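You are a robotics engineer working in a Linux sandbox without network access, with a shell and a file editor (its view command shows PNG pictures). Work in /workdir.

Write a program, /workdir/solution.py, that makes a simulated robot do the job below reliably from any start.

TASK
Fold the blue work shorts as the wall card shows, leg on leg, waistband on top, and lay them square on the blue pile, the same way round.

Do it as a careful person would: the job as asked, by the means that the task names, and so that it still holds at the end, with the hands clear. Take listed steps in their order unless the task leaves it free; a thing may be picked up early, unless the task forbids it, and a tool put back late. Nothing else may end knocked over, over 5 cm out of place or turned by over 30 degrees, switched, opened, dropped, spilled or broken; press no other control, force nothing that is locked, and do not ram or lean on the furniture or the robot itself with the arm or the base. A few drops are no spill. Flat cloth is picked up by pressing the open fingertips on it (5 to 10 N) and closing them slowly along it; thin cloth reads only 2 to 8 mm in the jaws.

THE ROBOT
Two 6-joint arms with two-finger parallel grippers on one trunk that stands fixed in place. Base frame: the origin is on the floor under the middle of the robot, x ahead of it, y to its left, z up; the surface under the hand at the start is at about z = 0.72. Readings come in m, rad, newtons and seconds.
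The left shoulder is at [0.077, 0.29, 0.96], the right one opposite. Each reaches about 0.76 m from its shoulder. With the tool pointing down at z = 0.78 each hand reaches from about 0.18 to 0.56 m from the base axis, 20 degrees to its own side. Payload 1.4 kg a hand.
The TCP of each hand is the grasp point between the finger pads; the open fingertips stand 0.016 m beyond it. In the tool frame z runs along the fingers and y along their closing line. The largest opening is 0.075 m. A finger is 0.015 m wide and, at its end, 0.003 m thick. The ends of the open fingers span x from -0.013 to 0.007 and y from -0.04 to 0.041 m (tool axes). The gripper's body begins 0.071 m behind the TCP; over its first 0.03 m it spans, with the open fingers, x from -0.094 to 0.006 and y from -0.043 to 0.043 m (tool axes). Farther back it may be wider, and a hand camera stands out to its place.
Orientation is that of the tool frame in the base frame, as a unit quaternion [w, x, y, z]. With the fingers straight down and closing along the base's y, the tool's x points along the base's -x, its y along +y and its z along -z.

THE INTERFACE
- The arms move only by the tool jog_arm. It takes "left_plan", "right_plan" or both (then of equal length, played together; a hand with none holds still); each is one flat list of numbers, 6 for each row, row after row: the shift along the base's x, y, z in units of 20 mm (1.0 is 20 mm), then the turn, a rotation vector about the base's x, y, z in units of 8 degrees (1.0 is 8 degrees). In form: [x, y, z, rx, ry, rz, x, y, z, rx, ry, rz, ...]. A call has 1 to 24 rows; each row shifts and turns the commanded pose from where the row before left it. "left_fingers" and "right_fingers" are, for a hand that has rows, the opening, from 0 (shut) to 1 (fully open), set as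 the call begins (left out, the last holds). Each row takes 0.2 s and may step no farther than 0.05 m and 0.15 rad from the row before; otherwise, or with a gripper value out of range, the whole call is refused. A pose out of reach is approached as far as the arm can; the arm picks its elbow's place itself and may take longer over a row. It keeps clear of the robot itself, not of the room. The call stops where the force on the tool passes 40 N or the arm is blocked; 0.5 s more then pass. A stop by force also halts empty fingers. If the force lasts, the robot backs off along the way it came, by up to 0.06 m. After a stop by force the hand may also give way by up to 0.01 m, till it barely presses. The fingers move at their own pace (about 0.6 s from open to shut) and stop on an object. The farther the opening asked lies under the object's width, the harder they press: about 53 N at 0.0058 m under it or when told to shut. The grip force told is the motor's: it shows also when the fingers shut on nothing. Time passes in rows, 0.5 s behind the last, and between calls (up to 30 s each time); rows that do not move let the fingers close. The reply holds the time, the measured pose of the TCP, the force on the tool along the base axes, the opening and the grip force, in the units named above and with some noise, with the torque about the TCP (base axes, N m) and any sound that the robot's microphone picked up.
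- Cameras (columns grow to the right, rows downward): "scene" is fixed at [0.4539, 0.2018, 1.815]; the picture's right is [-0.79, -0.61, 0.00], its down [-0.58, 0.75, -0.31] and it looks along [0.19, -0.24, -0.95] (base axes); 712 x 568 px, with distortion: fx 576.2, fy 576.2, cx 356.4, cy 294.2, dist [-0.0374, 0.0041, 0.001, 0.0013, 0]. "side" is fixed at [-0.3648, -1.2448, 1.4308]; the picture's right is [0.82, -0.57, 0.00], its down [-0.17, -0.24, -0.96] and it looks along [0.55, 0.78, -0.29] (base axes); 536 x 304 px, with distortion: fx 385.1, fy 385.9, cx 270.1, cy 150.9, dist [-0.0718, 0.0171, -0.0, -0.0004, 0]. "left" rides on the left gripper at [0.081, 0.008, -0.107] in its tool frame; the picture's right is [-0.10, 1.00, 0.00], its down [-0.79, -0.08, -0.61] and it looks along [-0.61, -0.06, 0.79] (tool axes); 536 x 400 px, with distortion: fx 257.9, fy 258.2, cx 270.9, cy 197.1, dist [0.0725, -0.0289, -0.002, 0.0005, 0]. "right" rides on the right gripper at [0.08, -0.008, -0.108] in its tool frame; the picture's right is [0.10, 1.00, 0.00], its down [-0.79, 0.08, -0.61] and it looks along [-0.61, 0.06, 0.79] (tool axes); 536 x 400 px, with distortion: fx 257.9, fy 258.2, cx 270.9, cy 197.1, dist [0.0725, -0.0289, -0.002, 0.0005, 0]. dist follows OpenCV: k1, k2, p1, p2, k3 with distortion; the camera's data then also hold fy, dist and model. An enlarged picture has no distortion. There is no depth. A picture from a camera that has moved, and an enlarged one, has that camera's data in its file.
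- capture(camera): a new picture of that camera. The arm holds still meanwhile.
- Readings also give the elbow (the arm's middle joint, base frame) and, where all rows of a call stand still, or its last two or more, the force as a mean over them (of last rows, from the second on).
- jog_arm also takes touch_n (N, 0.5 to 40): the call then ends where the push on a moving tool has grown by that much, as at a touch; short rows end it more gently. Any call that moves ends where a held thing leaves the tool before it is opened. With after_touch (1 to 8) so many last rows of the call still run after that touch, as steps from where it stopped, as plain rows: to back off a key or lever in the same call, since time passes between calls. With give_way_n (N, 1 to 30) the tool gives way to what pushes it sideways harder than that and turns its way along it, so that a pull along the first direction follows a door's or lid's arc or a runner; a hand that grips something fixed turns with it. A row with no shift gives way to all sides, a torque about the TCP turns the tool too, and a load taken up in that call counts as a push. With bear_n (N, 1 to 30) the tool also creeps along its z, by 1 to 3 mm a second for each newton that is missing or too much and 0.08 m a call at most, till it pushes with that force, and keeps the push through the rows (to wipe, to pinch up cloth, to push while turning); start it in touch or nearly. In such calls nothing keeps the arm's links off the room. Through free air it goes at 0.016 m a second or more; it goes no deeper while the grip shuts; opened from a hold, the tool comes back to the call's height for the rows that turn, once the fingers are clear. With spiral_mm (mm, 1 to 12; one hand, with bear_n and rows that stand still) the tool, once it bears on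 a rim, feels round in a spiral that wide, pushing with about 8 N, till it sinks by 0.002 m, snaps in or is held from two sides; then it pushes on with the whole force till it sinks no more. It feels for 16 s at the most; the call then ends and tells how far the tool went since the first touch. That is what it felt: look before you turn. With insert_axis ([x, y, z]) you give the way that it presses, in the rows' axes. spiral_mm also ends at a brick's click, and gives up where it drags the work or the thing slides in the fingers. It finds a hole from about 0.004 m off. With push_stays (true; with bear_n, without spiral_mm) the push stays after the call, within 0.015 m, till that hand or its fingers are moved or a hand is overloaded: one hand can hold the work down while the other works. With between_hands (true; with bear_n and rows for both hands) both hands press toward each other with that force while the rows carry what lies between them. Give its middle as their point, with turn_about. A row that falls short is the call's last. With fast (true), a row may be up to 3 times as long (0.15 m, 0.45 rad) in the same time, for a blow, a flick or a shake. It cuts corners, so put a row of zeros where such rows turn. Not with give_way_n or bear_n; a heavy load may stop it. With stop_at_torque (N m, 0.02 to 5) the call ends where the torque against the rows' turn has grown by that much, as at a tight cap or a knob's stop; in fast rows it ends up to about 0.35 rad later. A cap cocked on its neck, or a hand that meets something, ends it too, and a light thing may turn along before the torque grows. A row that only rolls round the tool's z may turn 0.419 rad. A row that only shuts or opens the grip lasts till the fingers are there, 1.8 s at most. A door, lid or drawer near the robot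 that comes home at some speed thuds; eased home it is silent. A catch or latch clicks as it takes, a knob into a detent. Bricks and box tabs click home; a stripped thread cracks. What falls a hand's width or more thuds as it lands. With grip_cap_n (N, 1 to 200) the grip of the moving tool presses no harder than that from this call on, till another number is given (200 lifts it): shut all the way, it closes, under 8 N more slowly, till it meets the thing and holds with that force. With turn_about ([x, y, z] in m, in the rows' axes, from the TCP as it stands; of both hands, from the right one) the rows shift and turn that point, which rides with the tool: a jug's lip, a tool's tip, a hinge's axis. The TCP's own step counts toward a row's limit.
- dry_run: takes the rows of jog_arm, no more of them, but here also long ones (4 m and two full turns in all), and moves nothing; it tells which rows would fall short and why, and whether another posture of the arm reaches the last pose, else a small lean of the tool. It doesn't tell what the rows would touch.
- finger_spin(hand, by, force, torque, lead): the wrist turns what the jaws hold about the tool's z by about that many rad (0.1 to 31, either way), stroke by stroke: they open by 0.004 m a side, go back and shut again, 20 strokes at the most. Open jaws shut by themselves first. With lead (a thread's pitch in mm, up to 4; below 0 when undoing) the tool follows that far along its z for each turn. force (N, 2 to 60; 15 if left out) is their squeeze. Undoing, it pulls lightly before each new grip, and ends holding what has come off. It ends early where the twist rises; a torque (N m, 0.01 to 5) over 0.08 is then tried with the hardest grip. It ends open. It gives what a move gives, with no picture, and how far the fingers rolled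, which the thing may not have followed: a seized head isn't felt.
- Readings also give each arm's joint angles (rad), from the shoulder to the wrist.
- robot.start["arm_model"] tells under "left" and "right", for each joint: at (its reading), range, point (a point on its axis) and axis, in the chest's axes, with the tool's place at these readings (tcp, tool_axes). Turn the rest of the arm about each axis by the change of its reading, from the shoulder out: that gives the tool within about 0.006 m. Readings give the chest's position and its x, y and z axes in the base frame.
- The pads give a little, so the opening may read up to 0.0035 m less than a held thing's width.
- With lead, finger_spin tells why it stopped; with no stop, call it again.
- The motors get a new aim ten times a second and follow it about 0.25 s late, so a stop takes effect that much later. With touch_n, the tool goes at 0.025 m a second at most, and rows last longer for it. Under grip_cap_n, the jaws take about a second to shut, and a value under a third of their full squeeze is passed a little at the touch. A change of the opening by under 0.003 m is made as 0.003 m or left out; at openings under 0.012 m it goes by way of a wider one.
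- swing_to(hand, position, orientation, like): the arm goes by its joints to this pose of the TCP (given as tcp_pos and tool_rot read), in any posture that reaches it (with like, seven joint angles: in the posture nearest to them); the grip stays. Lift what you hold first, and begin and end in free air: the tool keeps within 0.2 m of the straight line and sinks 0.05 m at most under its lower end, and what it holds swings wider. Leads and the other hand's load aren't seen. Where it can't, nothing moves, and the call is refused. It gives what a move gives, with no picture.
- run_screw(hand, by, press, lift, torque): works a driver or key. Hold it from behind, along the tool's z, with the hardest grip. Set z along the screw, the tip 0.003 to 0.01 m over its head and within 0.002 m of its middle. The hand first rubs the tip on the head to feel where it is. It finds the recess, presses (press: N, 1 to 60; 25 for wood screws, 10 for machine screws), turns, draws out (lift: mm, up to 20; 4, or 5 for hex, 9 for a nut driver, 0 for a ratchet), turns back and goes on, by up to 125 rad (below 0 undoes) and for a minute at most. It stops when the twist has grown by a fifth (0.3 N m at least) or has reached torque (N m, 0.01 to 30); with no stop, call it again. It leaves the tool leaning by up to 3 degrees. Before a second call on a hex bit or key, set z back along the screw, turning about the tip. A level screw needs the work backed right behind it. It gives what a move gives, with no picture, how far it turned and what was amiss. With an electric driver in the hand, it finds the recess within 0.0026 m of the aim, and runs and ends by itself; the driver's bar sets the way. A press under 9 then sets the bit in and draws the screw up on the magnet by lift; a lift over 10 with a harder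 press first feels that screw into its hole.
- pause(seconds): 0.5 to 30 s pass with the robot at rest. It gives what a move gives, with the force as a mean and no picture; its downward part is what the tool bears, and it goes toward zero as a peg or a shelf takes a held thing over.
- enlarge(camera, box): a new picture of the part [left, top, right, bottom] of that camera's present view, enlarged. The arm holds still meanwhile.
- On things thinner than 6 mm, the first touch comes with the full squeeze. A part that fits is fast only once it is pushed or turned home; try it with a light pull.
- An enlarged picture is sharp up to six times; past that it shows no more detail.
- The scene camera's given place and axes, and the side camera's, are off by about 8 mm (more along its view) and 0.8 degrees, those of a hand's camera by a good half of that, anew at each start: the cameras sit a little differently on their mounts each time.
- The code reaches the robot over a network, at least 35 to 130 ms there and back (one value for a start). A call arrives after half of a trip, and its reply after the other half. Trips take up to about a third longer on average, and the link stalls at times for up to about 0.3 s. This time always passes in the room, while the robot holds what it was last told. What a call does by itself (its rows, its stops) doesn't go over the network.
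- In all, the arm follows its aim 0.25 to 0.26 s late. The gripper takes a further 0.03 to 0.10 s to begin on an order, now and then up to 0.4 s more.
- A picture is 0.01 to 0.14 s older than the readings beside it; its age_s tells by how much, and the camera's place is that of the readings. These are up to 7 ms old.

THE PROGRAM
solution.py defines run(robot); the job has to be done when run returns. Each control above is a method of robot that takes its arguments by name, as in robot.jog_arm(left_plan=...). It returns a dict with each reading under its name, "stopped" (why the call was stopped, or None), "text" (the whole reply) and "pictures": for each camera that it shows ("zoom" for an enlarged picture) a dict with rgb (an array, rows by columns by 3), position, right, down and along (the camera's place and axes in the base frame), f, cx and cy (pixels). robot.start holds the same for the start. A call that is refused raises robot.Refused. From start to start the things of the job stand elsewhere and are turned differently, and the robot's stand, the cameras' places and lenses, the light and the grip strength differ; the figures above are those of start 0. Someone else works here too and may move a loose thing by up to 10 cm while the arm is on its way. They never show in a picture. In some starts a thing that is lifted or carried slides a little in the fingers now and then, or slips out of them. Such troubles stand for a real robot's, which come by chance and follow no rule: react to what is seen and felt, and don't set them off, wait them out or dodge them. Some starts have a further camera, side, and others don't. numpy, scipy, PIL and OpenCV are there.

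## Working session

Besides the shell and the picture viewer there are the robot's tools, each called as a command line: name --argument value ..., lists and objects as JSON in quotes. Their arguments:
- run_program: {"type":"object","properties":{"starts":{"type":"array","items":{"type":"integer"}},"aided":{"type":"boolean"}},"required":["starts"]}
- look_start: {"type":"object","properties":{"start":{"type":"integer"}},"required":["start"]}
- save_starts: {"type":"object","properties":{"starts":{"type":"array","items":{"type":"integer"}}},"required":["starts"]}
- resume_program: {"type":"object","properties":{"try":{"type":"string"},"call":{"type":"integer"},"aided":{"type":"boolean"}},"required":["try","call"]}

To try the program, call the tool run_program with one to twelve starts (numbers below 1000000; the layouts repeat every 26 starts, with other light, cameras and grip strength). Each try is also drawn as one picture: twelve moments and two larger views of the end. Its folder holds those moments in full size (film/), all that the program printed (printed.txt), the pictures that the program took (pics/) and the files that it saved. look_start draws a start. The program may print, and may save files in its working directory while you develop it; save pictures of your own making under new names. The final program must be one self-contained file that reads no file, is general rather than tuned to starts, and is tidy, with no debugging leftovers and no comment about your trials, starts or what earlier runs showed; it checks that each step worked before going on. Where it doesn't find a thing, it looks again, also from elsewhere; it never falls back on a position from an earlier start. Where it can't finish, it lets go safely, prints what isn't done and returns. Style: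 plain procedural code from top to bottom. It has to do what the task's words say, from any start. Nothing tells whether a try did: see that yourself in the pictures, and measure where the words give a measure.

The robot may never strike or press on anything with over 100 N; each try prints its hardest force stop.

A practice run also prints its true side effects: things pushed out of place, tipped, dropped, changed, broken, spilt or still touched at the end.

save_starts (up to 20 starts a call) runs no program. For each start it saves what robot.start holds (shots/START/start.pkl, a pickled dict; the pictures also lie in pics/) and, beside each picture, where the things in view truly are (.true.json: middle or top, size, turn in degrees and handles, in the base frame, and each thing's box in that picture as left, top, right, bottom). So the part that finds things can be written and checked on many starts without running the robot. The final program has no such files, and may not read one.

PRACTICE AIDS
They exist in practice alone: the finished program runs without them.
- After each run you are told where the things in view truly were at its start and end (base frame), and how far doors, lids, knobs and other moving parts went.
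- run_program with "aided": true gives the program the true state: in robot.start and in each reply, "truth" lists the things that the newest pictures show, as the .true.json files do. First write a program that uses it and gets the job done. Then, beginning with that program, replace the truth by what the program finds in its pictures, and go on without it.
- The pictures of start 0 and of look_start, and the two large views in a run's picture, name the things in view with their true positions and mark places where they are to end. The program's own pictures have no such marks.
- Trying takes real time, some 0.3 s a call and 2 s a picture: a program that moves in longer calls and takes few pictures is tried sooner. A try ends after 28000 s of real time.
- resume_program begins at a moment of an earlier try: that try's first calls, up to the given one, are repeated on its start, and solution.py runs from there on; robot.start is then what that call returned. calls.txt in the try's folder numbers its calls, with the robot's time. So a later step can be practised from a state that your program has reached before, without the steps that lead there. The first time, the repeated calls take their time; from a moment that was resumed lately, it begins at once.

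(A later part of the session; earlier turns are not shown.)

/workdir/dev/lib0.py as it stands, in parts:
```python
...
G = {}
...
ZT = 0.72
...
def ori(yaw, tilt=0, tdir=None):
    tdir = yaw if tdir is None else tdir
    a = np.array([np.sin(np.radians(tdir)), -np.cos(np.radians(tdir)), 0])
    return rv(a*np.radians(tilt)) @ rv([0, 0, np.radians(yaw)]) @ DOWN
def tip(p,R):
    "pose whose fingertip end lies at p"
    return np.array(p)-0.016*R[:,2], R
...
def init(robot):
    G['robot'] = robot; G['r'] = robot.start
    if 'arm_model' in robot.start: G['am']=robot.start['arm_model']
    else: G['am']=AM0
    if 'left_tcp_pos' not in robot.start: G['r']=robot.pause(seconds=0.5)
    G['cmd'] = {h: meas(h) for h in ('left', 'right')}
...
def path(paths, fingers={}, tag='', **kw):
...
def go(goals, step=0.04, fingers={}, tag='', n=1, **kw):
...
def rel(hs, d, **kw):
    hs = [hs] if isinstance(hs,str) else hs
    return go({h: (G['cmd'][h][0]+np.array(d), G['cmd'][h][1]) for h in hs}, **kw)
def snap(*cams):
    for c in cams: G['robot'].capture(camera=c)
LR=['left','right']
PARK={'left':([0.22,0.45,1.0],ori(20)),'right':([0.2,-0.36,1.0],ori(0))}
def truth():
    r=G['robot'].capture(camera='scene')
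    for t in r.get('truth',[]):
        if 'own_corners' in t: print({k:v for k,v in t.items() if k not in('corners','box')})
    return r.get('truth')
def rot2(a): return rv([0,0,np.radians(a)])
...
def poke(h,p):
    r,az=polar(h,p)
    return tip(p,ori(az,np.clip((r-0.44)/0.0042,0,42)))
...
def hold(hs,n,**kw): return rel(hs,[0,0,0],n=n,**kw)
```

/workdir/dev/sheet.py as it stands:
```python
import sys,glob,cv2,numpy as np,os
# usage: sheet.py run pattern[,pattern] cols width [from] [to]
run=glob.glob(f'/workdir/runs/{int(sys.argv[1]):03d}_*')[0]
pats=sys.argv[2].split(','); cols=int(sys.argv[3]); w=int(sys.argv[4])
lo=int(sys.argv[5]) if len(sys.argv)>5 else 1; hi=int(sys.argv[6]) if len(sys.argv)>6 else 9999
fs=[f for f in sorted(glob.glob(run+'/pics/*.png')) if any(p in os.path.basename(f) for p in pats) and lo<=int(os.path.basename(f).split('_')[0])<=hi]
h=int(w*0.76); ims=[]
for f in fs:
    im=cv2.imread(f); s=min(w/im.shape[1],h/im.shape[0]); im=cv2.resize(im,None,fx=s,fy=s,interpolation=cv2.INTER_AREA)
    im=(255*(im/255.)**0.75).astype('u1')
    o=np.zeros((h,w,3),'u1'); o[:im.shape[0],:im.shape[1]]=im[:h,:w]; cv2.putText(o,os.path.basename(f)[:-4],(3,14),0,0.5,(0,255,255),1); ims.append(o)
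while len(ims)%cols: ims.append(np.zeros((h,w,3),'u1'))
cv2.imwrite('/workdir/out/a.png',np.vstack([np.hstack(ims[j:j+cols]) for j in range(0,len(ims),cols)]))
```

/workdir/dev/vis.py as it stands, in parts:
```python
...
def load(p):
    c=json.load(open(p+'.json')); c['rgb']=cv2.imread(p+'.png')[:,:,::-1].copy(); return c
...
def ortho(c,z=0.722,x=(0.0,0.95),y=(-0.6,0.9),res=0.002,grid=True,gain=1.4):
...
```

View /workdir/out/a.png

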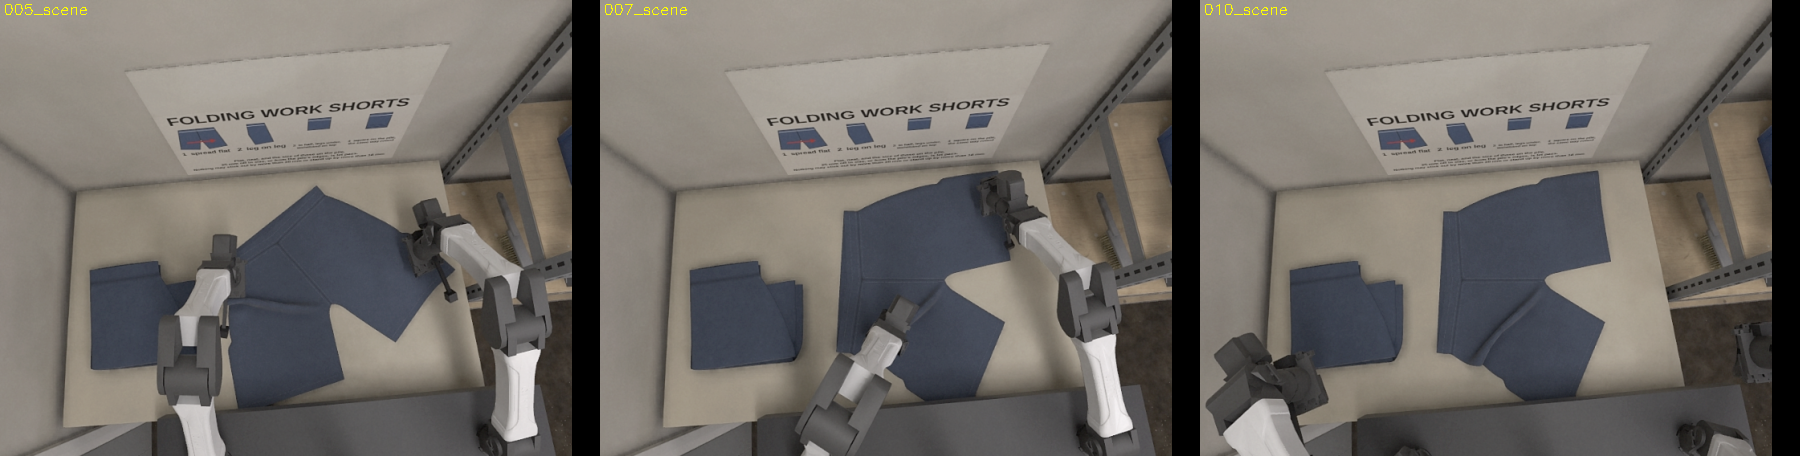

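```bash
cd /workdir; cat > dev/orth.py <<'EOF'
import sys,glob; sys.path.insert(0,'/workdir/dev')
from vis import *
# orth.py run n1,n2 [res] [x0 x1 y0 y1] [z]
run=glob.glob(f'/workdir/runs/{int(sys.argv[1]):03d}_*')[0]
res=float(sys.argv[3]) if len(sys.argv)>3 else 0.002
b=list(map(float,sys.argv[4:8])) if len(sys.argv)>7 else [0.1,0.85,-0.45,0.75]
z=float(sys.argv[8]) if len(sys.argv)>8 else 0.724
ims=[]
for n in sys.argv[2].split(','):
    f=glob.glob(f'{run}/pics/{int(n):03d}_*.png'); f=[x for x in f if 'scene' in x] or f
    o=ortho(load(f[0][:-4]),z=z,x=b[:2],y=b[2:],res=res,gain=1.7); cv2.putText(o,n,(3,14),0,0.5,(0,255,255),1); ims.append(o)
c=max(1,min(len(ims),1850//ims[0].shape[1]))
while len(ims)%c: ims.append(ims[0]*0)
cv2.imwrite('/workdir/out/b.png',np.vstack([np.hstack(ims[j:j+c]) for j in range(0,len(ims),c)]))
EOF
python3 dev/orth.py 6 10; cat runs/006_start8/calls.txt
```

```text
1 2.5 s jog_arm
2 4.1 s jog_arm
3 7.1 s jog_arm
4 7.2 s capture
5 10.2 s jog_arm
6 10.2 s capture
7 11.2 s jog_arm
8 14.6 s jog_arm
9 14.7 s capture
```

View /workdir/out/b.png

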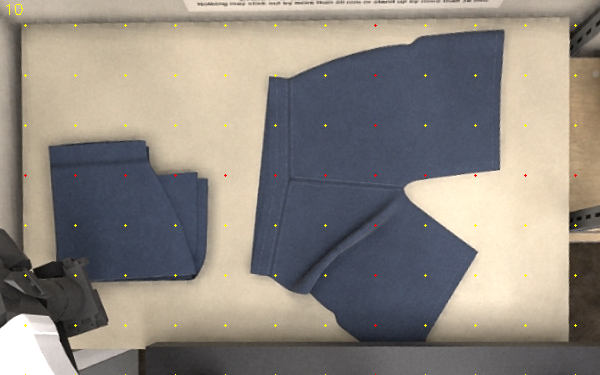

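```bash
cd /workdir; cat >> dev/lib0.py <<'EOF'
def corners():
    return np.array([t for t in truth() if 'own_corners' in t][0]['own_corners'])
def V(x,y,z=ZT): return np.array([x,y,z])
def zoom(box=(100,100,400,300),cam='side'): G['robot'].enlarge(camera=cam, box=list(box))
def pinch(poses,opening=0.7,press=0.012):
    hs=list(poses); up=np.array([0,0,1.])
    go({h:(p+0.04*up,R) for h,(p,R) in poses.items()},tag='above',fingers={h:opening for h in hs})
    go({h:(p-press*up,R) for h,(p,R) in poses.items()},step=0.013,tag='press')
    hold(hs,7,fingers={h:0 for h in hs},grip_cap_n=50,tag='close')
EOF
cat > dev/e4.py <<'EOF'
def run(robot):
    init(robot)
    K=V(0.46,-0.04); P=V(0.27,-0.08)
    at=lambda a,z: poke('right',K+rot2(a)@(P-K)+[0,0,z])
    go({'left':poke('left',V(0.40,0.18,ZT+0.04)),'right':at(0,0.05)},tag='above')
    go({'left':poke('left',V(0.40,0.18,ZT-0.012)),'right':at(0,-0.012)},tag='press',step=0.013)
    path({'right':[at(a,-0.012) for a in np.linspace(0,42,7)[1:]]},tag='leg')
    rel(LR,[0,0,0.09],tag='up')
    c=corners(); B,B2,A2,A=c
    e=(A2-A); e[2]=0; e/=np.linalg.norm(e); u=np.array([-e[1],e[0],0]); yaw=np.degrees(np.arctan2(e[1],e[0]))
    gA=A+0.010*e-0.025*u; gB=B+0.012*e+0.025*u; gA[2]=gB[2]=ZT
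    gB[0]=max(gB[0],0.185)
    pinch({'left':tip(gA,ori(yaw-90)),'right':tip(gB,ori(yaw+90))})
    snap('left','right')
    rel(LR,[0.005,0,0.05],tag='lift')
    snap('left','right','scene')
EOF
cat dev/lib0.py dev/e4.py > solution.py
```

```text
(no output)
```

resume_program --try "006_start8" --call 8 --aided true

```text
start 8: the program ran to its end; ended at 30 s after 14 calls; force stops 0; side effects: none; picture: runs/007_start8/film.png
truly, at the start (base frame, m): blue work shorts middle [0.447, -0.024, 0.723], its own corners (two of the hem, then the upper outer ends) [[0.211, 0.294, 0.726], [0.208, -0.34, 0.726], [0.688, -0.223, 0.727], [0.689, 0.169, 0.731]], the middle of its top edge [0.689, -0.025, 0.722], 100% lying open
truly, at the end (base frame, m): blue work shorts middle [0.471, 0.004, 0.722], its own corners (two of the hem, then the upper outer ends) [[0.153, -0.222, 0.724], [0.772, -0.24, 0.723], [0.681, 0.229, 0.725], [0.288, 0.246, 0.731]], the middle of its top edge [0.483, 0.245, 0.722], 98% lying open; folded blue work shorts middle [0.419, 0.497, 0.744], turned -86.0 degrees; folded blue work shorts middle [0.4, 0.496, 0.728], turned -89.0 degrees
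truly, parts that move: door lever turns from 0 (shut) to 40 (open) degrees: -0 at the start, -0 to -0 on the way, -0 at the end
above    t=17.2 l p=[0.397 0.182 0.778] e=[-3.  2.  2.] r=[-0.  0.  0.] F=[-4.5, 1.6, 0.0] w=0.0
above    t=17.2 r p=[ 0.268 -0.084  0.789] e=[-2. -4.  3.] r=[-0.  0. -1.] F=[-1.5, -2.3, 1.2] w=0.0
press    t=18.8 l p=[0.401 0.18  0.737] e=[ 1.  0. 13.] r=[-0. -0.  0.] F=[0.4, 0.2, 7.1] w=0.0
press    t=18.8 r p=[ 0.27  -0.08   0.739] e=[ 0.  0. 15.] r=[ 0. -0. -0.] F=[-1.4, -1.3, 10.8] w=0.0
leg      t=20.7 r p=[ 0.337 -0.18   0.737] e=[-8. 16. 13.] r=[3. 2. 0.] F=[-3.6, 3.3, 8.7] w=0.0
up       t=21.9 l p=[0.398 0.179 0.813] e=[-3. -1. -1.] r=[-0.  1.  0.] F=[0.3, -0.3, -2.2] w=0.0
up       t=21.9 r p=[ 0.342 -0.197  0.813] e=[-3. -1. -1.] r=[-0.  1. -0.] F=[-0.3, 0.4, -1.1] w=0.0
{'name': 'blue work shorts', 'centre': [0.471, 0.004, 0.722], 'top_z': 0.738, 'own_corners': [[0.153, -0.222, 0.724], [0.772, -0.24, 0.723], [0.681, 0.229, 0.725], [0.288, 0.246, 0.731]], 'lies_open': 0.98, 'neck': [0.483, 0.245, 0.722]}
above    t=24.3 l p=[0.324 0.21  0.787] e=[ 27. -10.  11.] r=[ 0.  0. 21.] F=[-2.1, 0.8, 0.1] w=0.0528
above    t=24.3 r p=[ 0.227 -0.2    0.787] e=[42. -3. 11.] r=[ -0.   0. -19.] F=[-1.2, -0.4, -0.3] w=0.0525
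   >> ['stops so far: 1', "stopped in row 9 (right hand): the arm was blocked (arm near the robot's body); the commanded pose is now the measured one"]
press    t=25.6 l p=[0.313 0.215 0.757] e=[16. -5. 33.] r=[-0. -0. 11.] F=[0.1, -0.3, 1.0] w=0.0528
press    t=25.6 r p=[ 0.216 -0.198  0.768] e=[31. -0. 44.] r=[  0.  -0. -14.] F=[0.7, 0.6, 1.1] w=0.0525
   >> ['stops so far: 1']
close    t=28.8 l p=[0.312 0.215 0.756] e=[15. -6. 32.] r=[ 0. -0. 11.] F=[0.2, -0.9, -0.6] w=0.0
close    t=28.8 r p=[ 0.215 -0.199  0.767] e=[30. -1. 43.] r=[  0.  -0. -14.] F=[0.6, 0.1, -0.3] w=0.0
   >> ['stops so far: 1']
lift     t=29.9 l p=[0.315 0.215 0.802] e=[13. -6. 28.] r=[ 0.  0. 11.] F=[-1.4, 1.0, -1.7] w=0.0
lift     t=29.9 r p=[ 0.218 -0.2    0.816] e=[28. -2. 42.] r=[ -0.   0. -13.] F=[-0.4, 0.6, -1.7] w=0.0
   >> ['stops so far: 1']
```

```bash
cd /workdir; python3 dev/sheet.py 7 _ 3 560
```

```text
(no output)
```

View /workdir/out/a.png

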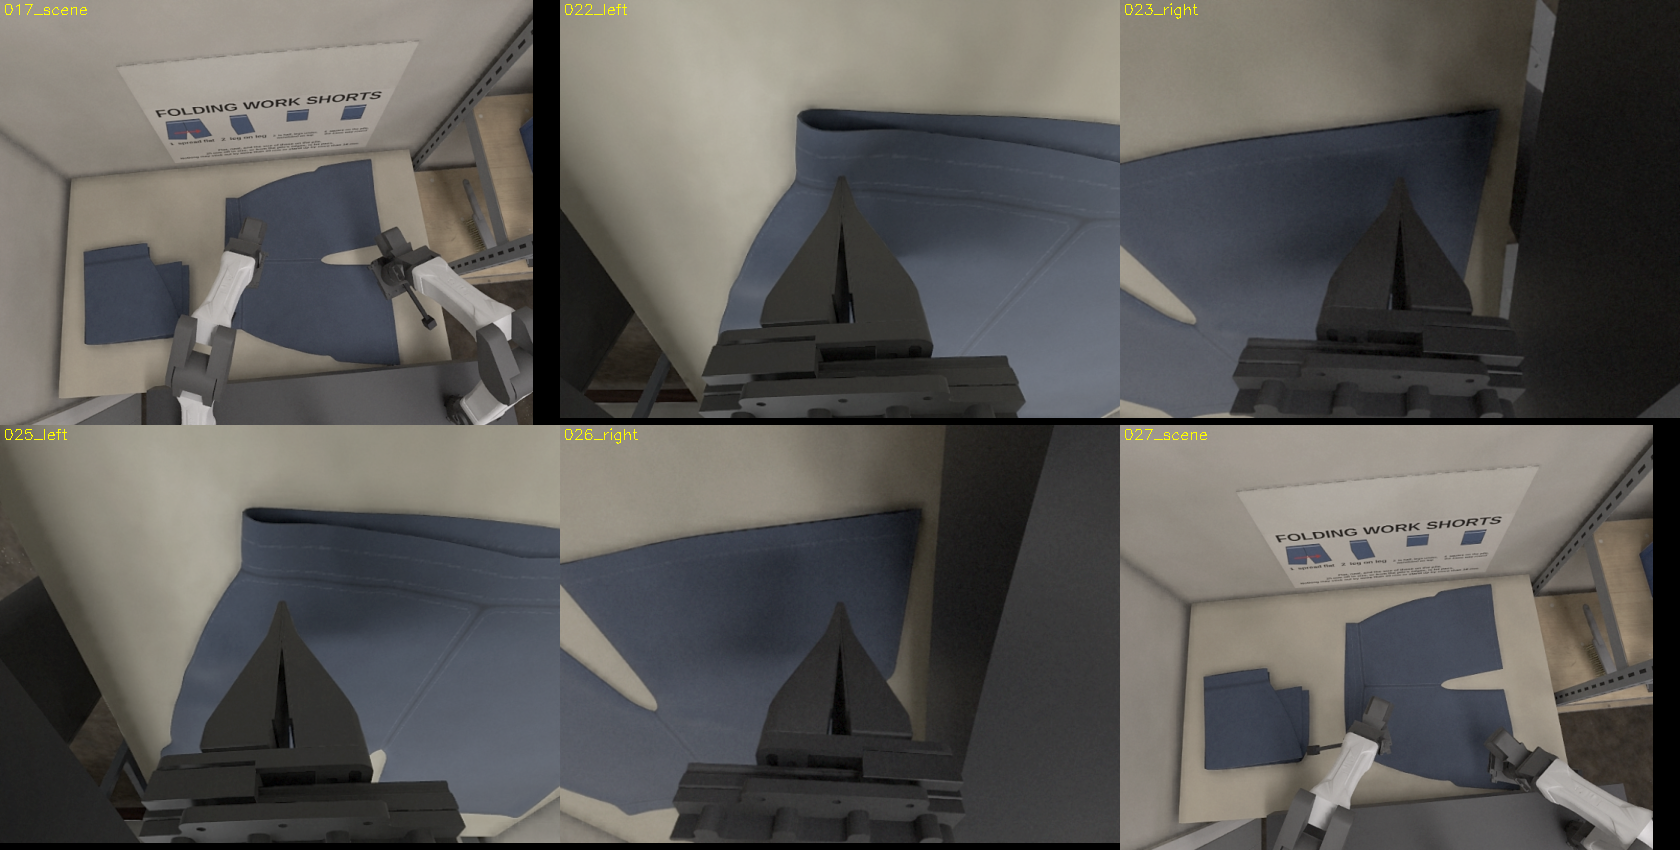

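```bash
cd /workdir; cat runs/007_start8/calls.txt | sed -n 7,16p; cat > dev/e5.py <<'EOF'
def dry(h,poses):
    rows=[]; p0,R0=G['cmd'][h]
    for p,R in poses:
        rows += list((p-p0)/0.02) + list(np.degrees(Rot.from_matrix(R@R0.T).as_rotvec())/8); p0,R0=p,R
    return G['robot'].dry_run(**{h+'_plan':[float(x) for x in rows]})['text']
def run(robot):
    init(robot)
    for yaw,tilt,td in ((90,0,0),(90,20,180),(45,25,225),(0,25,180),(0,0,0)):
        print(yaw,tilt,dry('right',[tip(V(x,-0.2),ori(yaw,tilt,td)) for x in np.arange(0.32,0.11,-0.01)])[:330])
    pinch({'left':tip(V(0.481,0.195),ori(-92)),'right':tip(V(0.463,-0.205),ori(88))},opening=1,press=0.014)
    snap('left','right')
    def both(x,zl,zr,tilt,**kw):
        go({'left':tip(V(x+0.009,0.195,ZT+zl),ori(-92,tilt,0)),'right':tip(V(x-0.009,-0.205,ZT+zr),ori(88,tilt,0))},step=0.03,tag='both',**kw)
    both(0.475,0.15,0.15,15)
    both(0.56,0.27,0.29,45)
    snap('scene'); zoom()
    both(0.58,0.24,0.26,45)
    both(0.42,0.13,0.13,30)
    snap('scene')
    both(0.30,0.025,0.025,20)
    snap('scene','left','right')
    hold(LR,3,fingers={'left':0.6,'right':0.6})
    rel(LR,[0,0,0.1])
    go(PARK,tag='park')
    truth()
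EOF
cat dev/lib0.py dev/e5.py > solution.py
```

```text
7 11.2 s jog_arm
8 14.6 s jog_arm
9 17.2 s jog_arm
10 18.8 s jog_arm
11 20.7 s jog_arm
12 21.9 s jog_arm
13 21.9 s capture
14 24.3 s jog_arm
15 25.6 s jog_arm
16 28.8 s jog_arm
```

resume_program --try "007_start8" --call 13 --aided true

```text
start 8: the program ran to its end; ended at 49 s after 25 calls; force stops 0; side effects: none; picture: runs/008_start8/film.png
truly, at the start (base frame, m): blue work shorts middle [0.447, -0.024, 0.723], its own corners (two of the hem, then the upper outer ends) [[0.211, 0.294, 0.726], [0.208, -0.34, 0.726], [0.688, -0.223, 0.727], [0.689, 0.169, 0.731]], the middle of its top edge [0.689, -0.025, 0.722], 100% lying open
truly, at the end (base frame, m): blue work shorts middle [0.457, 0.097, 0.733], its own corners (two of the hem, then the upper outer ends) [[0.236, 0.011, 0.723], [0.723, -0.108, 0.723], [0.469, 0.305, 0.734], [0.455, 0.289, 0.723]], the middle of its top edge [0.295, 0.232, 0.733], 52% lying open; folded blue work shorts middle [0.419, 0.497, 0.744], turned -86.0 degrees; folded blue work shorts middle [0.4, 0.496, 0.728], turned -89.0 degrees; door lever middle [-0.061, 0.766, 1.021], turned to -0.0 degrees (shut 0.0, open 40.0); parts bin middle [0.57, -0.57, 1.093], turned -90.0 degrees
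truly, parts that move: door lever turns from 0 (shut) to 40 (open) degrees: -0 at the start, -0 to -0 on the way, -0 at the end
aches the last pose from here)
above    t=24.9 l p=[0.483 0.194 0.781] e=[ 2. -1.  5.] r=[-1. -0. -0.] F=[-5.1, 2.7, 0.9] w=0.0749
above    t=24.9 r p=[ 0.465 -0.207  0.778] e=[ 2. -2.  2.] r=[-0. -0. -0.] F=[-5.7, -2.4, 0.5] w=0.0749
press    t=26.5 l p=[0.485 0.194 0.738] e=[ 4. -1. 16.] r=[-0. -1. -0.] F=[-0.7, -1.1, 6.8] w=0.0749
press    t=26.5 r p=[ 0.466 -0.205  0.739] e=[ 3. -0. 17.] r=[ 0. -1. -0.] F=[-4.2, -0.5, 6.8] w=0.0749
close    t=33.2 l p=[0.486 0.195 0.738] e=[ 5. -0. 16.] r=[-0. -1.  0.] F=[-2.2, -0.3, 5.7] w=0.0074
close    t=33.2 r p=[ 0.471 -0.205  0.738] e=[ 8.  0. 16.] r=[ 0. -2. -0.] F=[-1.1, 0.2, 5.5] w=0.0
both     t=35.2 l p=[0.48  0.196 0.88 ] e=[-0.  1. -6.] r=[-1.  1. -1.] F=[-2.2, 0.9, -1.9] w=0.007
both     t=35.2 r p=[ 0.466 -0.207  0.885] e=[ 4. -3. -0.] r=[ 0. -1.  0.] F=[5.5, 1.0, 0.5] w=0.0
both     t=37.5 l p=[0.554 0.194 0.985] e=[ -4.  -2. -16.] r=[-0.  3. -1.] F=[0.0, 0.2, -1.4] w=0.0058
both     t=37.5 r p=[ 0.542 -0.207  1.018] e=[ 2. -2. -3.] r=[ 0.  0. -0.] F=[0.2, -0.3, -1.3] w=0.0
both     t=38.6 l p=[0.572 0.196 0.96 ] e=[ -6.   1. -11.] r=[-0.  2. -1.] F=[-5.4, 1.3, -2.4] w=0.0058
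both     t=38.6 r p=[ 0.561 -0.206  0.997] e=[ 2. -1.  5.] r=[ 0. -1. -0.] F=[-3.3, -1.5, -0.3] w=0.0
both     t=40.6 l p=[0.424 0.196 0.863] e=[ 3.  1. -1.] r=[-0. -0. -1.] F=[3.1, -2.0, -1.3] w=0.0058
both     t=40.6 r p=[ 0.407 -0.207  0.865] e=[ 4. -2.  1.] r=[ 0. -0.  0.] F=[3.3, 0.9, -0.4] w=0.0
both     t=42.7 l p=[0.312 0.194 0.765] e=[ 8. -1.  5.] r=[-1. -2. -0.] F=[-1.4, 2.0, 1.3] w=0.0058
both     t=42.7 r p=[ 0.288 -0.207  0.763] e=[ 3. -2.  3.] r=[ 0. -1.  0.] F=[0.8, 0.1, 1.1] w=0.0
         t=44.3 l p=[0.308 0.196 0.764] e=[5. 1. 4.] r=[-0. -1. -0.] F=[0.6, 0.4, 0.4] w=0.0448
         t=44.3 r p=[ 0.288 -0.207  0.763] e=[ 3. -2.  3.] r=[ 0. -1.  0.] F=[-0.3, -0.8, 1.0] w=0.0445
         t=45.5 l p=[0.305 0.199 0.859] e=[ 1.  4. -1.] r=[-0. -0. -0.] F=[0.0, -1.2, -0.7] w=0.0448
         t=45.5 r p=[ 0.287 -0.208  0.859] e=[ 2. -3. -1.] r=[ 0. -0.  0.] F=[-0.4, -1.5, -1.8] w=0.0445
park     t=49.1 l p=[0.221 0.45  1.   ] e=[ 1. -0.  0.] r=[ 1. -0. -1.] F=[-1.0, -2.0, -0.4] w=0.0448
park     t=49.1 r p=[ 0.202 -0.36   1.   ] e=[ 2. -0.  0.] r=[-1. -1.  0.] F=[-1.7, 0.6, -1.4] w=0.0445
{'name': 'blue work shorts', 'centre': [0.457, 0.097, 0.733], 'top_z': 0.775, 'own_corners': [[0.236, 0.011, 0.723], [0.723, -0.108, 0.723], [0.469, 0.305, 0.734], [0.455, 0.289, 0.723]], 'lies_open': 0.52, 'neck': [0.295, 0.232, 0.733]}
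```

```bash
cd /workdir; head -c 1800 runs/008*/printed.txt; python3 dev/sheet.py 8 _ 4 460
```

```text
90 0 right hand would fall short: row 13, 14, 15, 16, 17, 18, 19, 20, 21 (row 13: the arm would meet the robot's body; short by 0.006 m and 0.0 rad; no clear posture reaches the last pose from here)
90 20 right hand would fall short: row 17, 18, 19, 20, 21 (row 17: the arm would meet the robot's body; short by 0.013 m and 0.0 rad; no clear posture reaches the last pose from here)
45 25 right hand would fall short: row 17, 18, 19, 20, 21 (row 17: the arm would meet the robot's body; short by 0.007 m and 0.0 rad; no clear posture reaches the last pose from here; it does with the tool turned by [-0.367, 0.367, 0.0] rad about the base axes)
0 25 right hand would fall short: row 20, 21 (row 20: the arm would meet the robot's body; short by 0.006 m and 0.0 rad; no clear posture reaches the last pose from here; it does with the tool turned by [0.0, 0.262, 0.0] rad about the base axes)
0 0 right hand would fall short: row 8, 9, 10, 11, 12, 13, 14, 15, 16, 17, 18, 19, 20, 21 (row 8: the arm would meet the robot's body; short by 0.012 m and 0.0 rad; no clear posture reaches the last pose from here)
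above    t=24.9 l p=[0.483 0.194 0.781] e=[ 2. -1.  5.] r=[-1. -0. -0.] F=[-5.1, 2.7, 0.9] w=0.0749
above    t=24.9 r p=[ 0.465 -0.207  0.778] e=[ 2. -2.  2.] r=[-0. -0. -0.] F=[-5.7, -2.4, 0.5] w=0.0749
press    t=26.5 l p=[0.485 0.194 0.738] e=[ 4. -1. 16.] r=[-0. -1. -0.] F=[-0.7, -1.1, 6.8] w=0.0749
press    t=26.5 r p=[ 0.466 -0.205  0.739] e=[ 3. -0. 17.] r=[ 0. -1. -0.] F=[-4.2, -0.5, 6.8] w=0.0749
close    t=33.2 l p=[0.486 0.195 0.738] e=[ 5. -0. 16.] r=[-0. -1.  0.] F=[-2.2, -0.3, 5.7] w=0.0074
close    t=33.2 r p=[ 0.471 -0.205  0.738] e=[ 8.  0. 16.] r=[ 0. -2. -0.] F=[-1.1, 0.2, 5.5] w=0.0
both     t=35.2 l p=[0.48  0.196 0.88 ] e=[-0.  1. -6.] r=[-1.  1. -1.] F=[-2.2, 0.9
```

View /workdir/out/a.png

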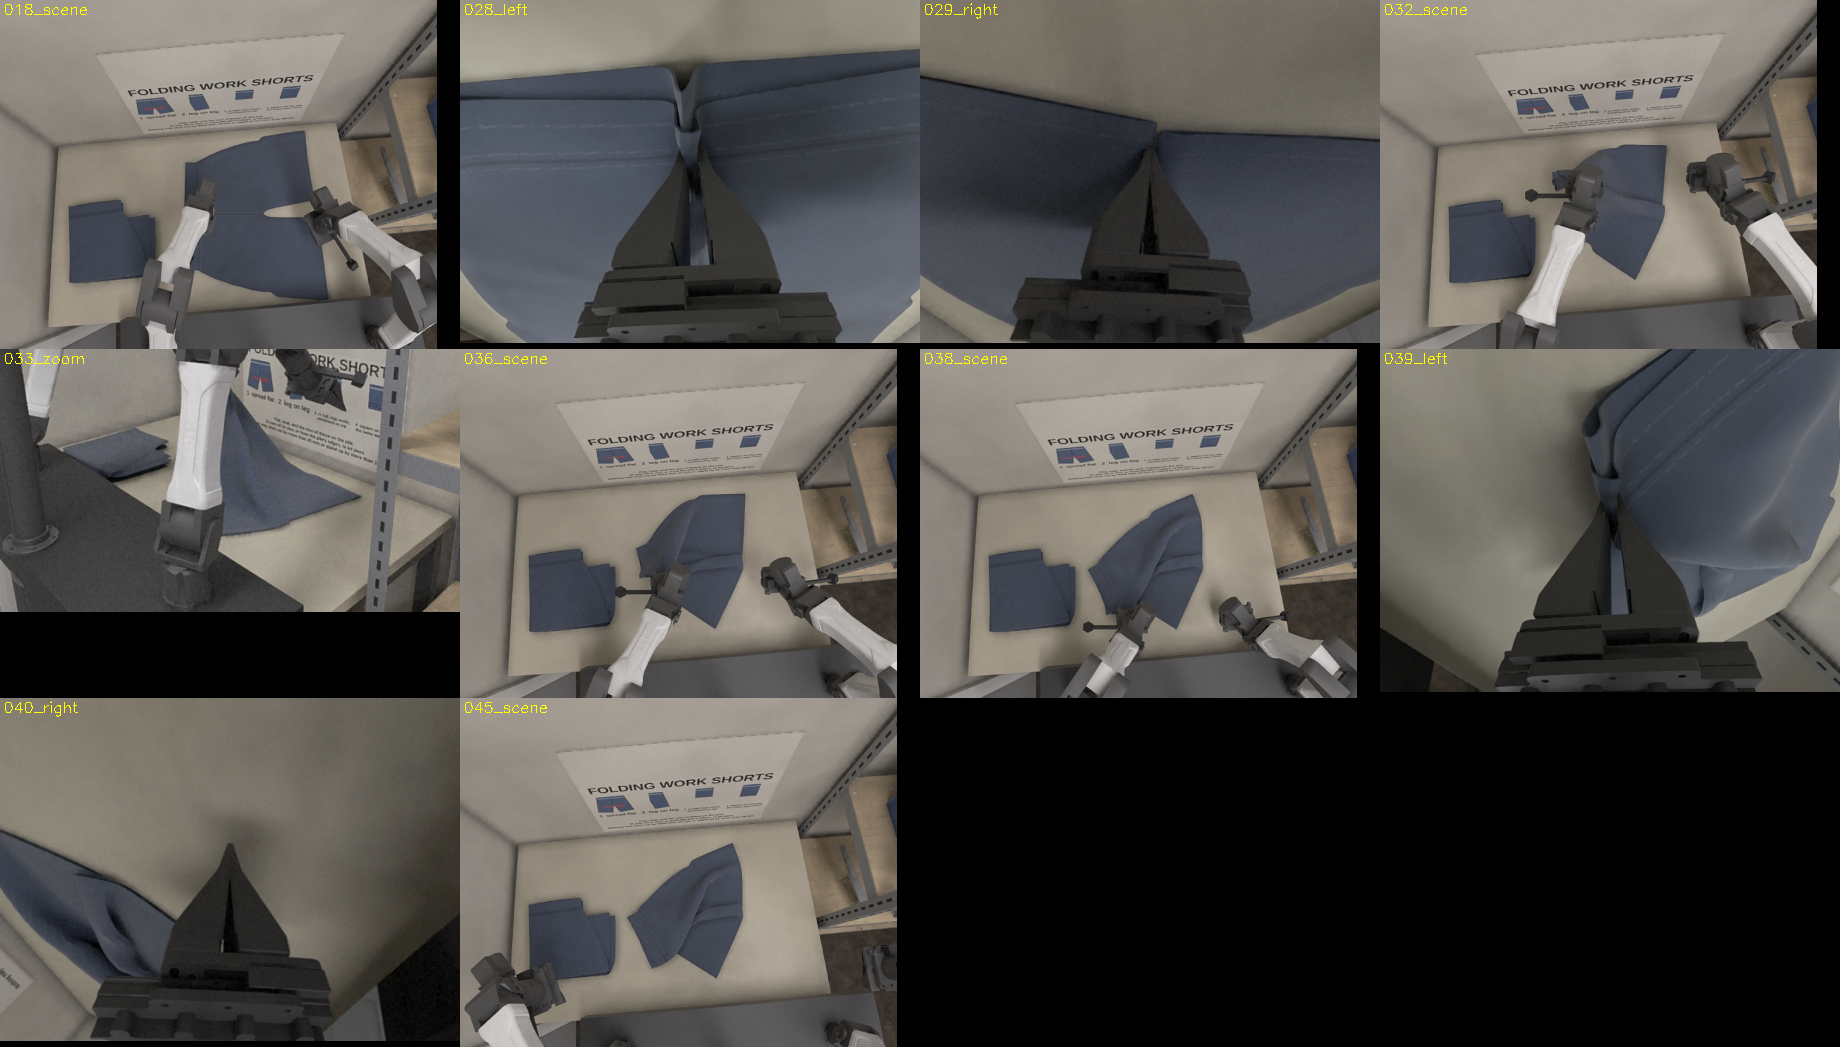

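```bash
cd /workdir; sed -i "s/hold(hs,7,fingers/hold(hs,2,fingers/" dev/lib0.py; cat > dev/e6.py <<'EOF'
def run(robot):
    init(robot)
    go({'right':tip(V(0.30,-0.19,ZT+0.07),ori(80))},tag='turn')
    go({'right':tip(V(0.20,-0.19,ZT+0.03),ori(85,15,180))},tag='above')
    go({'right':tip(V(0.20,-0.19,ZT-0.012),ori(85,15,180))},tag='press',step=0.014)
    go({'right':tip(V(0.255,-0.185,ZT-0.012),ori(85,15,180))},tag='push',step=0.02)
    rel('right',[0,0,0.06])
    c=corners(); B,B2,A2,A=c
    gA=A+[0.008,-0.022,0]; gB=B+[0.010,0.025,0]; gA[2]=gB[2]=ZT
    pinch({'left':tip(gA,ori(-92)),'right':tip(gB,ori(85,5,180))},opening=0.7)
    snap('left','right')
    rel(LR,[0.005,0,0.05],tag='lift')
    snap('left','right','scene')
EOF
cat dev/lib0.py dev/e6.py > solution.py
```

```text
(no output)
```

resume_program --try "007_start8" --call 13 --aided true

```text
start 8: the program ran to its end; ended at 35 s after 15 calls; force stops 0; side effects: none; picture: runs/009_start8/film.png
truly, at the start (base frame, m): blue work shorts middle [0.447, -0.024, 0.723], its own corners (two of the hem, then the upper outer ends) [[0.211, 0.294, 0.726], [0.208, -0.34, 0.726], [0.688, -0.223, 0.727], [0.689, 0.169, 0.731]], the middle of its top edge [0.689, -0.025, 0.722], 100% lying open
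truly, at the end (base frame, m): blue work shorts middle [0.471, 0.004, 0.722], its own corners (two of the hem, then the upper outer ends) [[0.163, -0.225, 0.722], [0.772, -0.24, 0.723], [0.681, 0.229, 0.725], [0.288, 0.247, 0.731]], the middle of its top edge [0.483, 0.245, 0.722], 98% lying open; folded blue work shorts middle [0.419, 0.497, 0.744], turned -86.0 degrees; folded blue work shorts middle [0.4, 0.496, 0.728], turned -89.0 degrees
turn     t=24.1 r p=[ 0.304 -0.192  0.808] e=[ 4. -2.  2.] r=[ 0. -0. -1.] F=[1.1, 1.0, -1.5] w=0.0
above    t=25.3 r p=[ 0.209 -0.192  0.771] e=[ 5. -2.  5.] r=[ 0. -1. -0.] F=[-1.0, -1.1, 0.7] w=0.0
press    t=26.7 r p=[ 0.209 -0.191  0.738] e=[ 5. -1. 15.] r=[-0. -1. -0.] F=[-0.2, -0.1, 15.8] w=0.0
push     t=27.8 r p=[ 0.235 -0.196  0.738] e=[-24. -11.  15.] r=[-2.  5. -1.] F=[-4.3, -0.7, 6.7] w=0.0
         t=28.8 r p=[ 0.26  -0.185  0.784] e=[1. 0. 1.] r=[ 0.  0. -0.] F=[2.0, 1.8, -1.7] w=0.0
{'name': 'blue work shorts', 'centre': [0.471, 0.004, 0.722], 'top_z': 0.738, 'own_corners': [[0.163, -0.225, 0.722], [0.772, -0.24, 0.723], [0.681, 0.229, 0.725], [0.288, 0.247, 0.731]], 'lies_open': 0.98, 'neck': [0.483, 0.245, 0.722]}
above    t=30.9 l p=[0.343 0.206 0.794] e=[ 47. -19.  18.] r=[ 0.  0. 33.] F=[-1.7, 1.3, 0.5] w=0.0528
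above    t=30.9 r p=[ 0.215 -0.194  0.781] e=[41.  6.  6.] r=[ 0.  4. -0.] F=[-1.6, -0.3, 0.0] w=0.0525
   >> ['stops so far: 1', "stopped in row 8 (right hand): the arm was blocked (arm near the robot's body); the commanded pose is now the measured one"]
press    t=31.9 l p=[0.332 0.211 0.775] e=[ 36. -14.  51.] r=[-0.  0. 24.] F=[0.5, 0.9, 0.3] w=0.0528
press    t=31.9 r p=[ 0.209 -0.194  0.772] e=[35.  6. 48.] r=[0. 4. 0.] F=[2.6, 0.4, -1.1] w=0.0525
   >> ['stops so far: 1']
close    t=34.1 l p=[0.332 0.211 0.775] e=[ 36. -14.  51.] r=[-0.  0. 24.] F=[0.7, -0.5, 0.5] w=0.0
close    t=34.1 r p=[ 0.208 -0.195  0.771] e=[33.  5. 47.] r=[ 0.  4. -0.] F=[-0.9, 0.1, 0.4] w=0.0
   >> ['stops so far: 1']
lift     t=35.2 l p=[0.334 0.211 0.822] e=[ 33. -14.  48.] r=[ 0.  0. 24.] F=[-0.8, -0.3, -2.4] w=0.0
lift     t=35.2 r p=[ 0.211 -0.196  0.819] e=[31.  4. 45.] r=[ 0.  4. -0.] F=[-1.7, -1.1, -0.9] w=0.0
   >> ['stops so far: 1']
```

```bash
cd /workdir; python3 dev/sheet.py 9 _ 3 500 19
```

```text
(no output)
```

View /workdir/out/a.png

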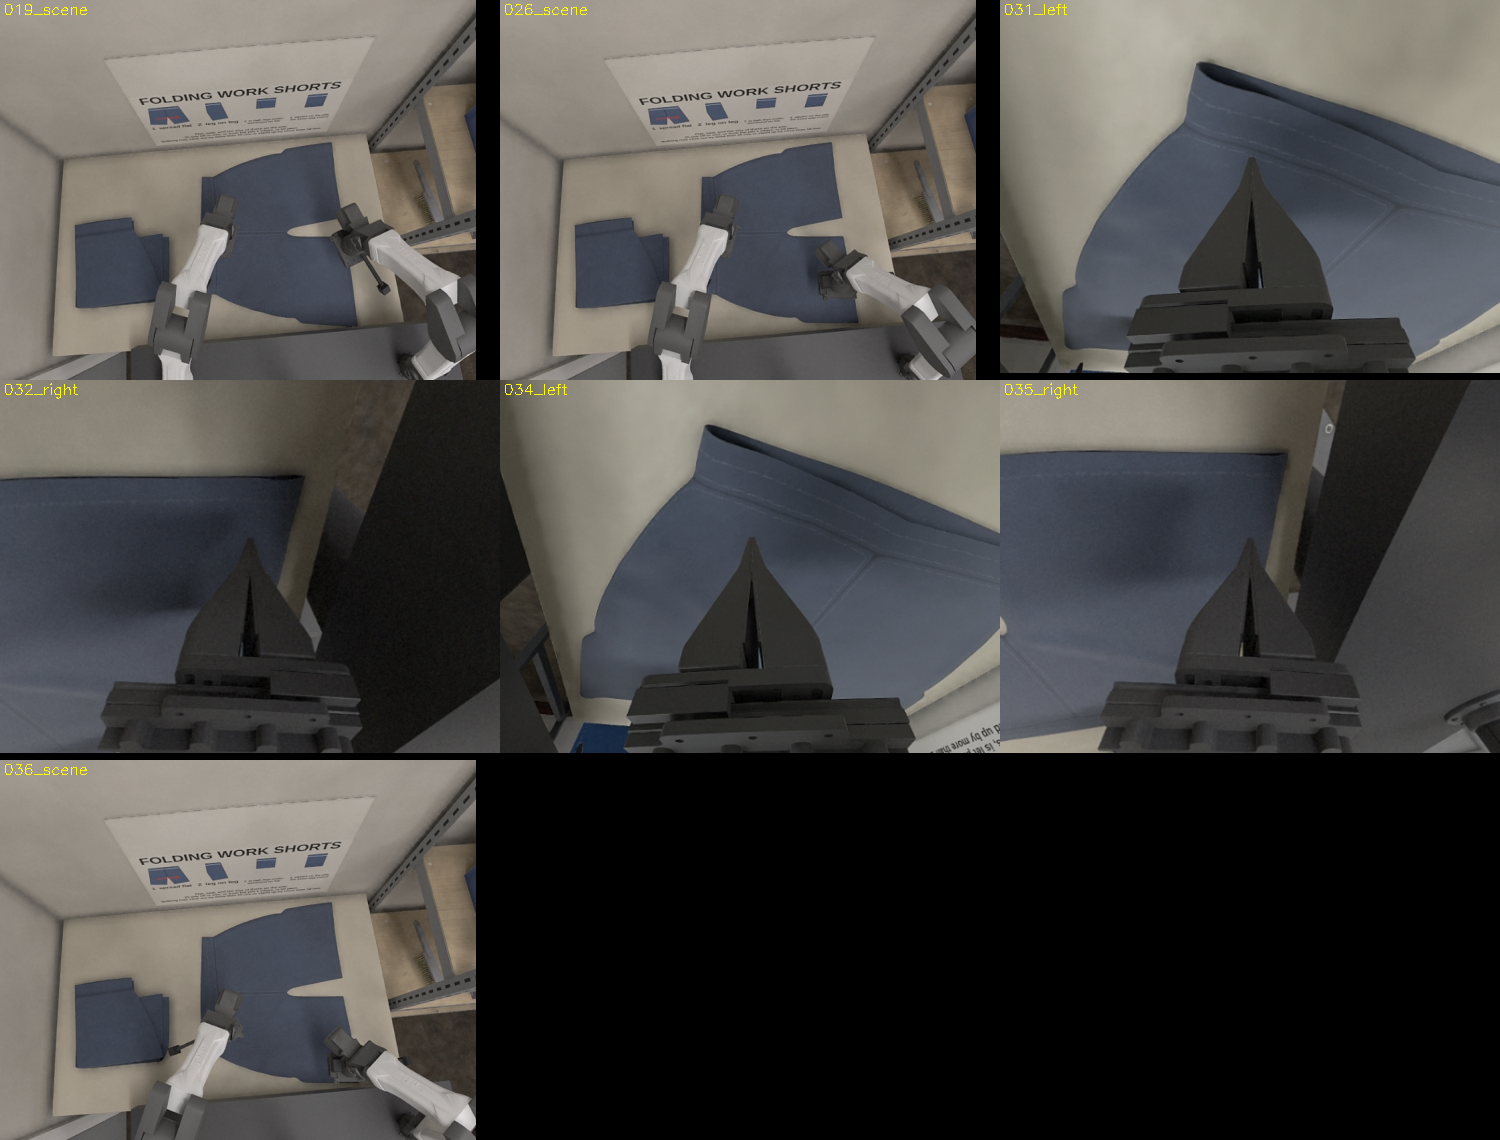

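```bash
cd /workdir; cat > dev/e6.py <<'EOF'
def run(robot):
    init(robot)
    go({'right':tip(V(0.30,-0.19,ZT+0.07),ori(80))},tag='turn')
    go({'right':tip(V(0.22,-0.19,ZT+0.03),ori(85,5,180))},tag='above')
    go({'right':tip(V(0.22,-0.19,ZT-0.010),ori(85,5,180))},tag='press',step=0.014)
    go({'right':tip(V(0.35,-0.175,ZT-0.010),ori(85,5,180))},tag='push',step=0.025)
    rel('right',[0,0,0.06])
    c=corners(); B,B2,A2,A=c
    gA=A+[0.008,-0.022,0]; gB=B+[0.010,0.025,0]; gA[2]=gB[2]=ZT
    if gB[0]<0.21: return
    go({'left':tip(gA+[0,0,0.06],ori(-92))})
    pinch({'left':tip(gA,ori(-92)),'right':tip(gB,ori(90))},opening=0.7)
    snap('left','right')
    rel(LR,[0.005,0,0.05],tag='lift')
    snap('left','right')
EOF
cat dev/lib0.py dev/e6.py > solution.py
```

```text
(no output)
```

resume_program --try "007_start8" --call 13 --aided true

```text
start 8: the program ran to its end; ended at 38 s after 15 calls; force stops 0; side effects: work shorts is still touched; picture: runs/010_start8/film.png
truly, at the start (base frame, m): blue work shorts middle [0.447, -0.024, 0.723], its own corners (two of the hem, then the upper outer ends) [[0.211, 0.294, 0.726], [0.208, -0.34, 0.726], [0.688, -0.223, 0.727], [0.689, 0.169, 0.731]], the middle of its top edge [0.689, -0.025, 0.722], 100% lying open
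truly, at the end (base frame, m): blue work shorts middle [0.476, 0.008, 0.728], its own corners (two of the hem, then the upper outer ends) [[0.288, -0.233, 0.766], [0.771, -0.236, 0.724], [0.661, 0.246, 0.725], [0.297, 0.236, 0.771]], the middle of its top edge [0.462, 0.247, 0.726], 91% lying open; folded blue work shorts middle [0.419, 0.497, 0.744], turned -86.0 degrees; folded blue work shorts middle [0.4, 0.496, 0.728], turned -89.0 degrees
turn     t=24.1 r p=[ 0.304 -0.192  0.808] e=[ 4. -2.  2.] r=[ 0. -0. -1.] F=[1.1, 1.0, -1.5] w=0.0
above    t=25.3 r p=[ 0.226 -0.192  0.77 ] e=[ 4. -2.  4.] r=[-0. -1.  0.] F=[-1.5, -2.0, 0.5] w=0.0
press    t=26.4 r p=[ 0.226 -0.191  0.739] e=[ 4. -1. 13.] r=[ 0. -1. -0.] F=[-2.2, -0.1, 15.7] w=0.0
push     t=28.2 r p=[ 0.334 -0.184  0.739] e=[-17.  -9.  13.] r=[-2.  4. -1.] F=[-5.0, -1.2, 7.1] w=0.0
         t=29.2 r p=[ 0.353 -0.175  0.787] e=[1. 0. 1.] r=[ 0. -0. -0.] F=[-0.1, 0.3, -1.3] w=0.0
{'name': 'blue work shorts', 'centre': [0.482, 0.004, 0.724], 'top_z': 0.757, 'own_corners': [[0.275, -0.24, 0.722], [0.772, -0.24, 0.723], [0.68, 0.23, 0.725], [0.286, 0.243, 0.731]], 'lies_open': 0.93, 'neck': [0.482, 0.245, 0.722]}
         t=31.9 l p=[0.297 0.222 0.798] e=[3. 1. 2.] r=[-0.  0.  0.] F=[2.3, -0.4, -0.2] w=0.0
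above    t=32.8 l p=[0.297 0.221 0.78 ] e=[3. 0. 4.] r=[-1. -0.  0.] F=[-2.1, 1.2, 1.2] w=0.0528
above    t=32.8 r p=[ 0.288 -0.216  0.778] e=[ 3. -1.  2.] r=[ 0. -0. -1.] F=[2.5, 0.2, -0.5] w=0.0525
press    t=34.4 l p=[0.299 0.222 0.736] e=[ 5.  1. 12.] r=[-0. -1. -0.] F=[-3.0, 0.5, 10.4] w=0.0525
press    t=34.4 r p=[ 0.291 -0.215  0.738] e=[ 6. -0. 14.] r=[-0. -1. -0.] F=[-4.4, -0.5, 15.3] w=0.0525
close    t=36.6 l p=[0.315 0.218 0.737] e=[21. -3. 13.] r=[-1. -5. -0.] F=[0.9, -0.3, 7.5] w=0.0038
close    t=36.6 r p=[ 0.306 -0.214  0.739] e=[21.  1. 15.] r=[-0. -4.  0.] F=[-0.3, 0.5, 10.2] w=0.0035
lift     t=37.7 l p=[0.305 0.22  0.775] e=[ 7. -2.  1.] r=[-1. -2. -0.] F=[0.0, -1.1, -1.9] w=0.0038
lift     t=37.7 r p=[ 0.291 -0.217  0.776] e=[ 1. -2.  2.] r=[ 0. -0.  0.] F=[-0.8, 0.7, -1.9] w=0.0035
```

```bash
cd /workdir; python3 dev/sheet.py 10 _ 5 370 21; tail -7 runs/010*/calls.txt
```

```text
22 34.4 s jog_arm
23 36.6 s jog_arm
24 36.6 s capture
25 36.7 s capture
26 37.7 s jog_arm
27 37.8 s capture
28 37.9 s capture
```

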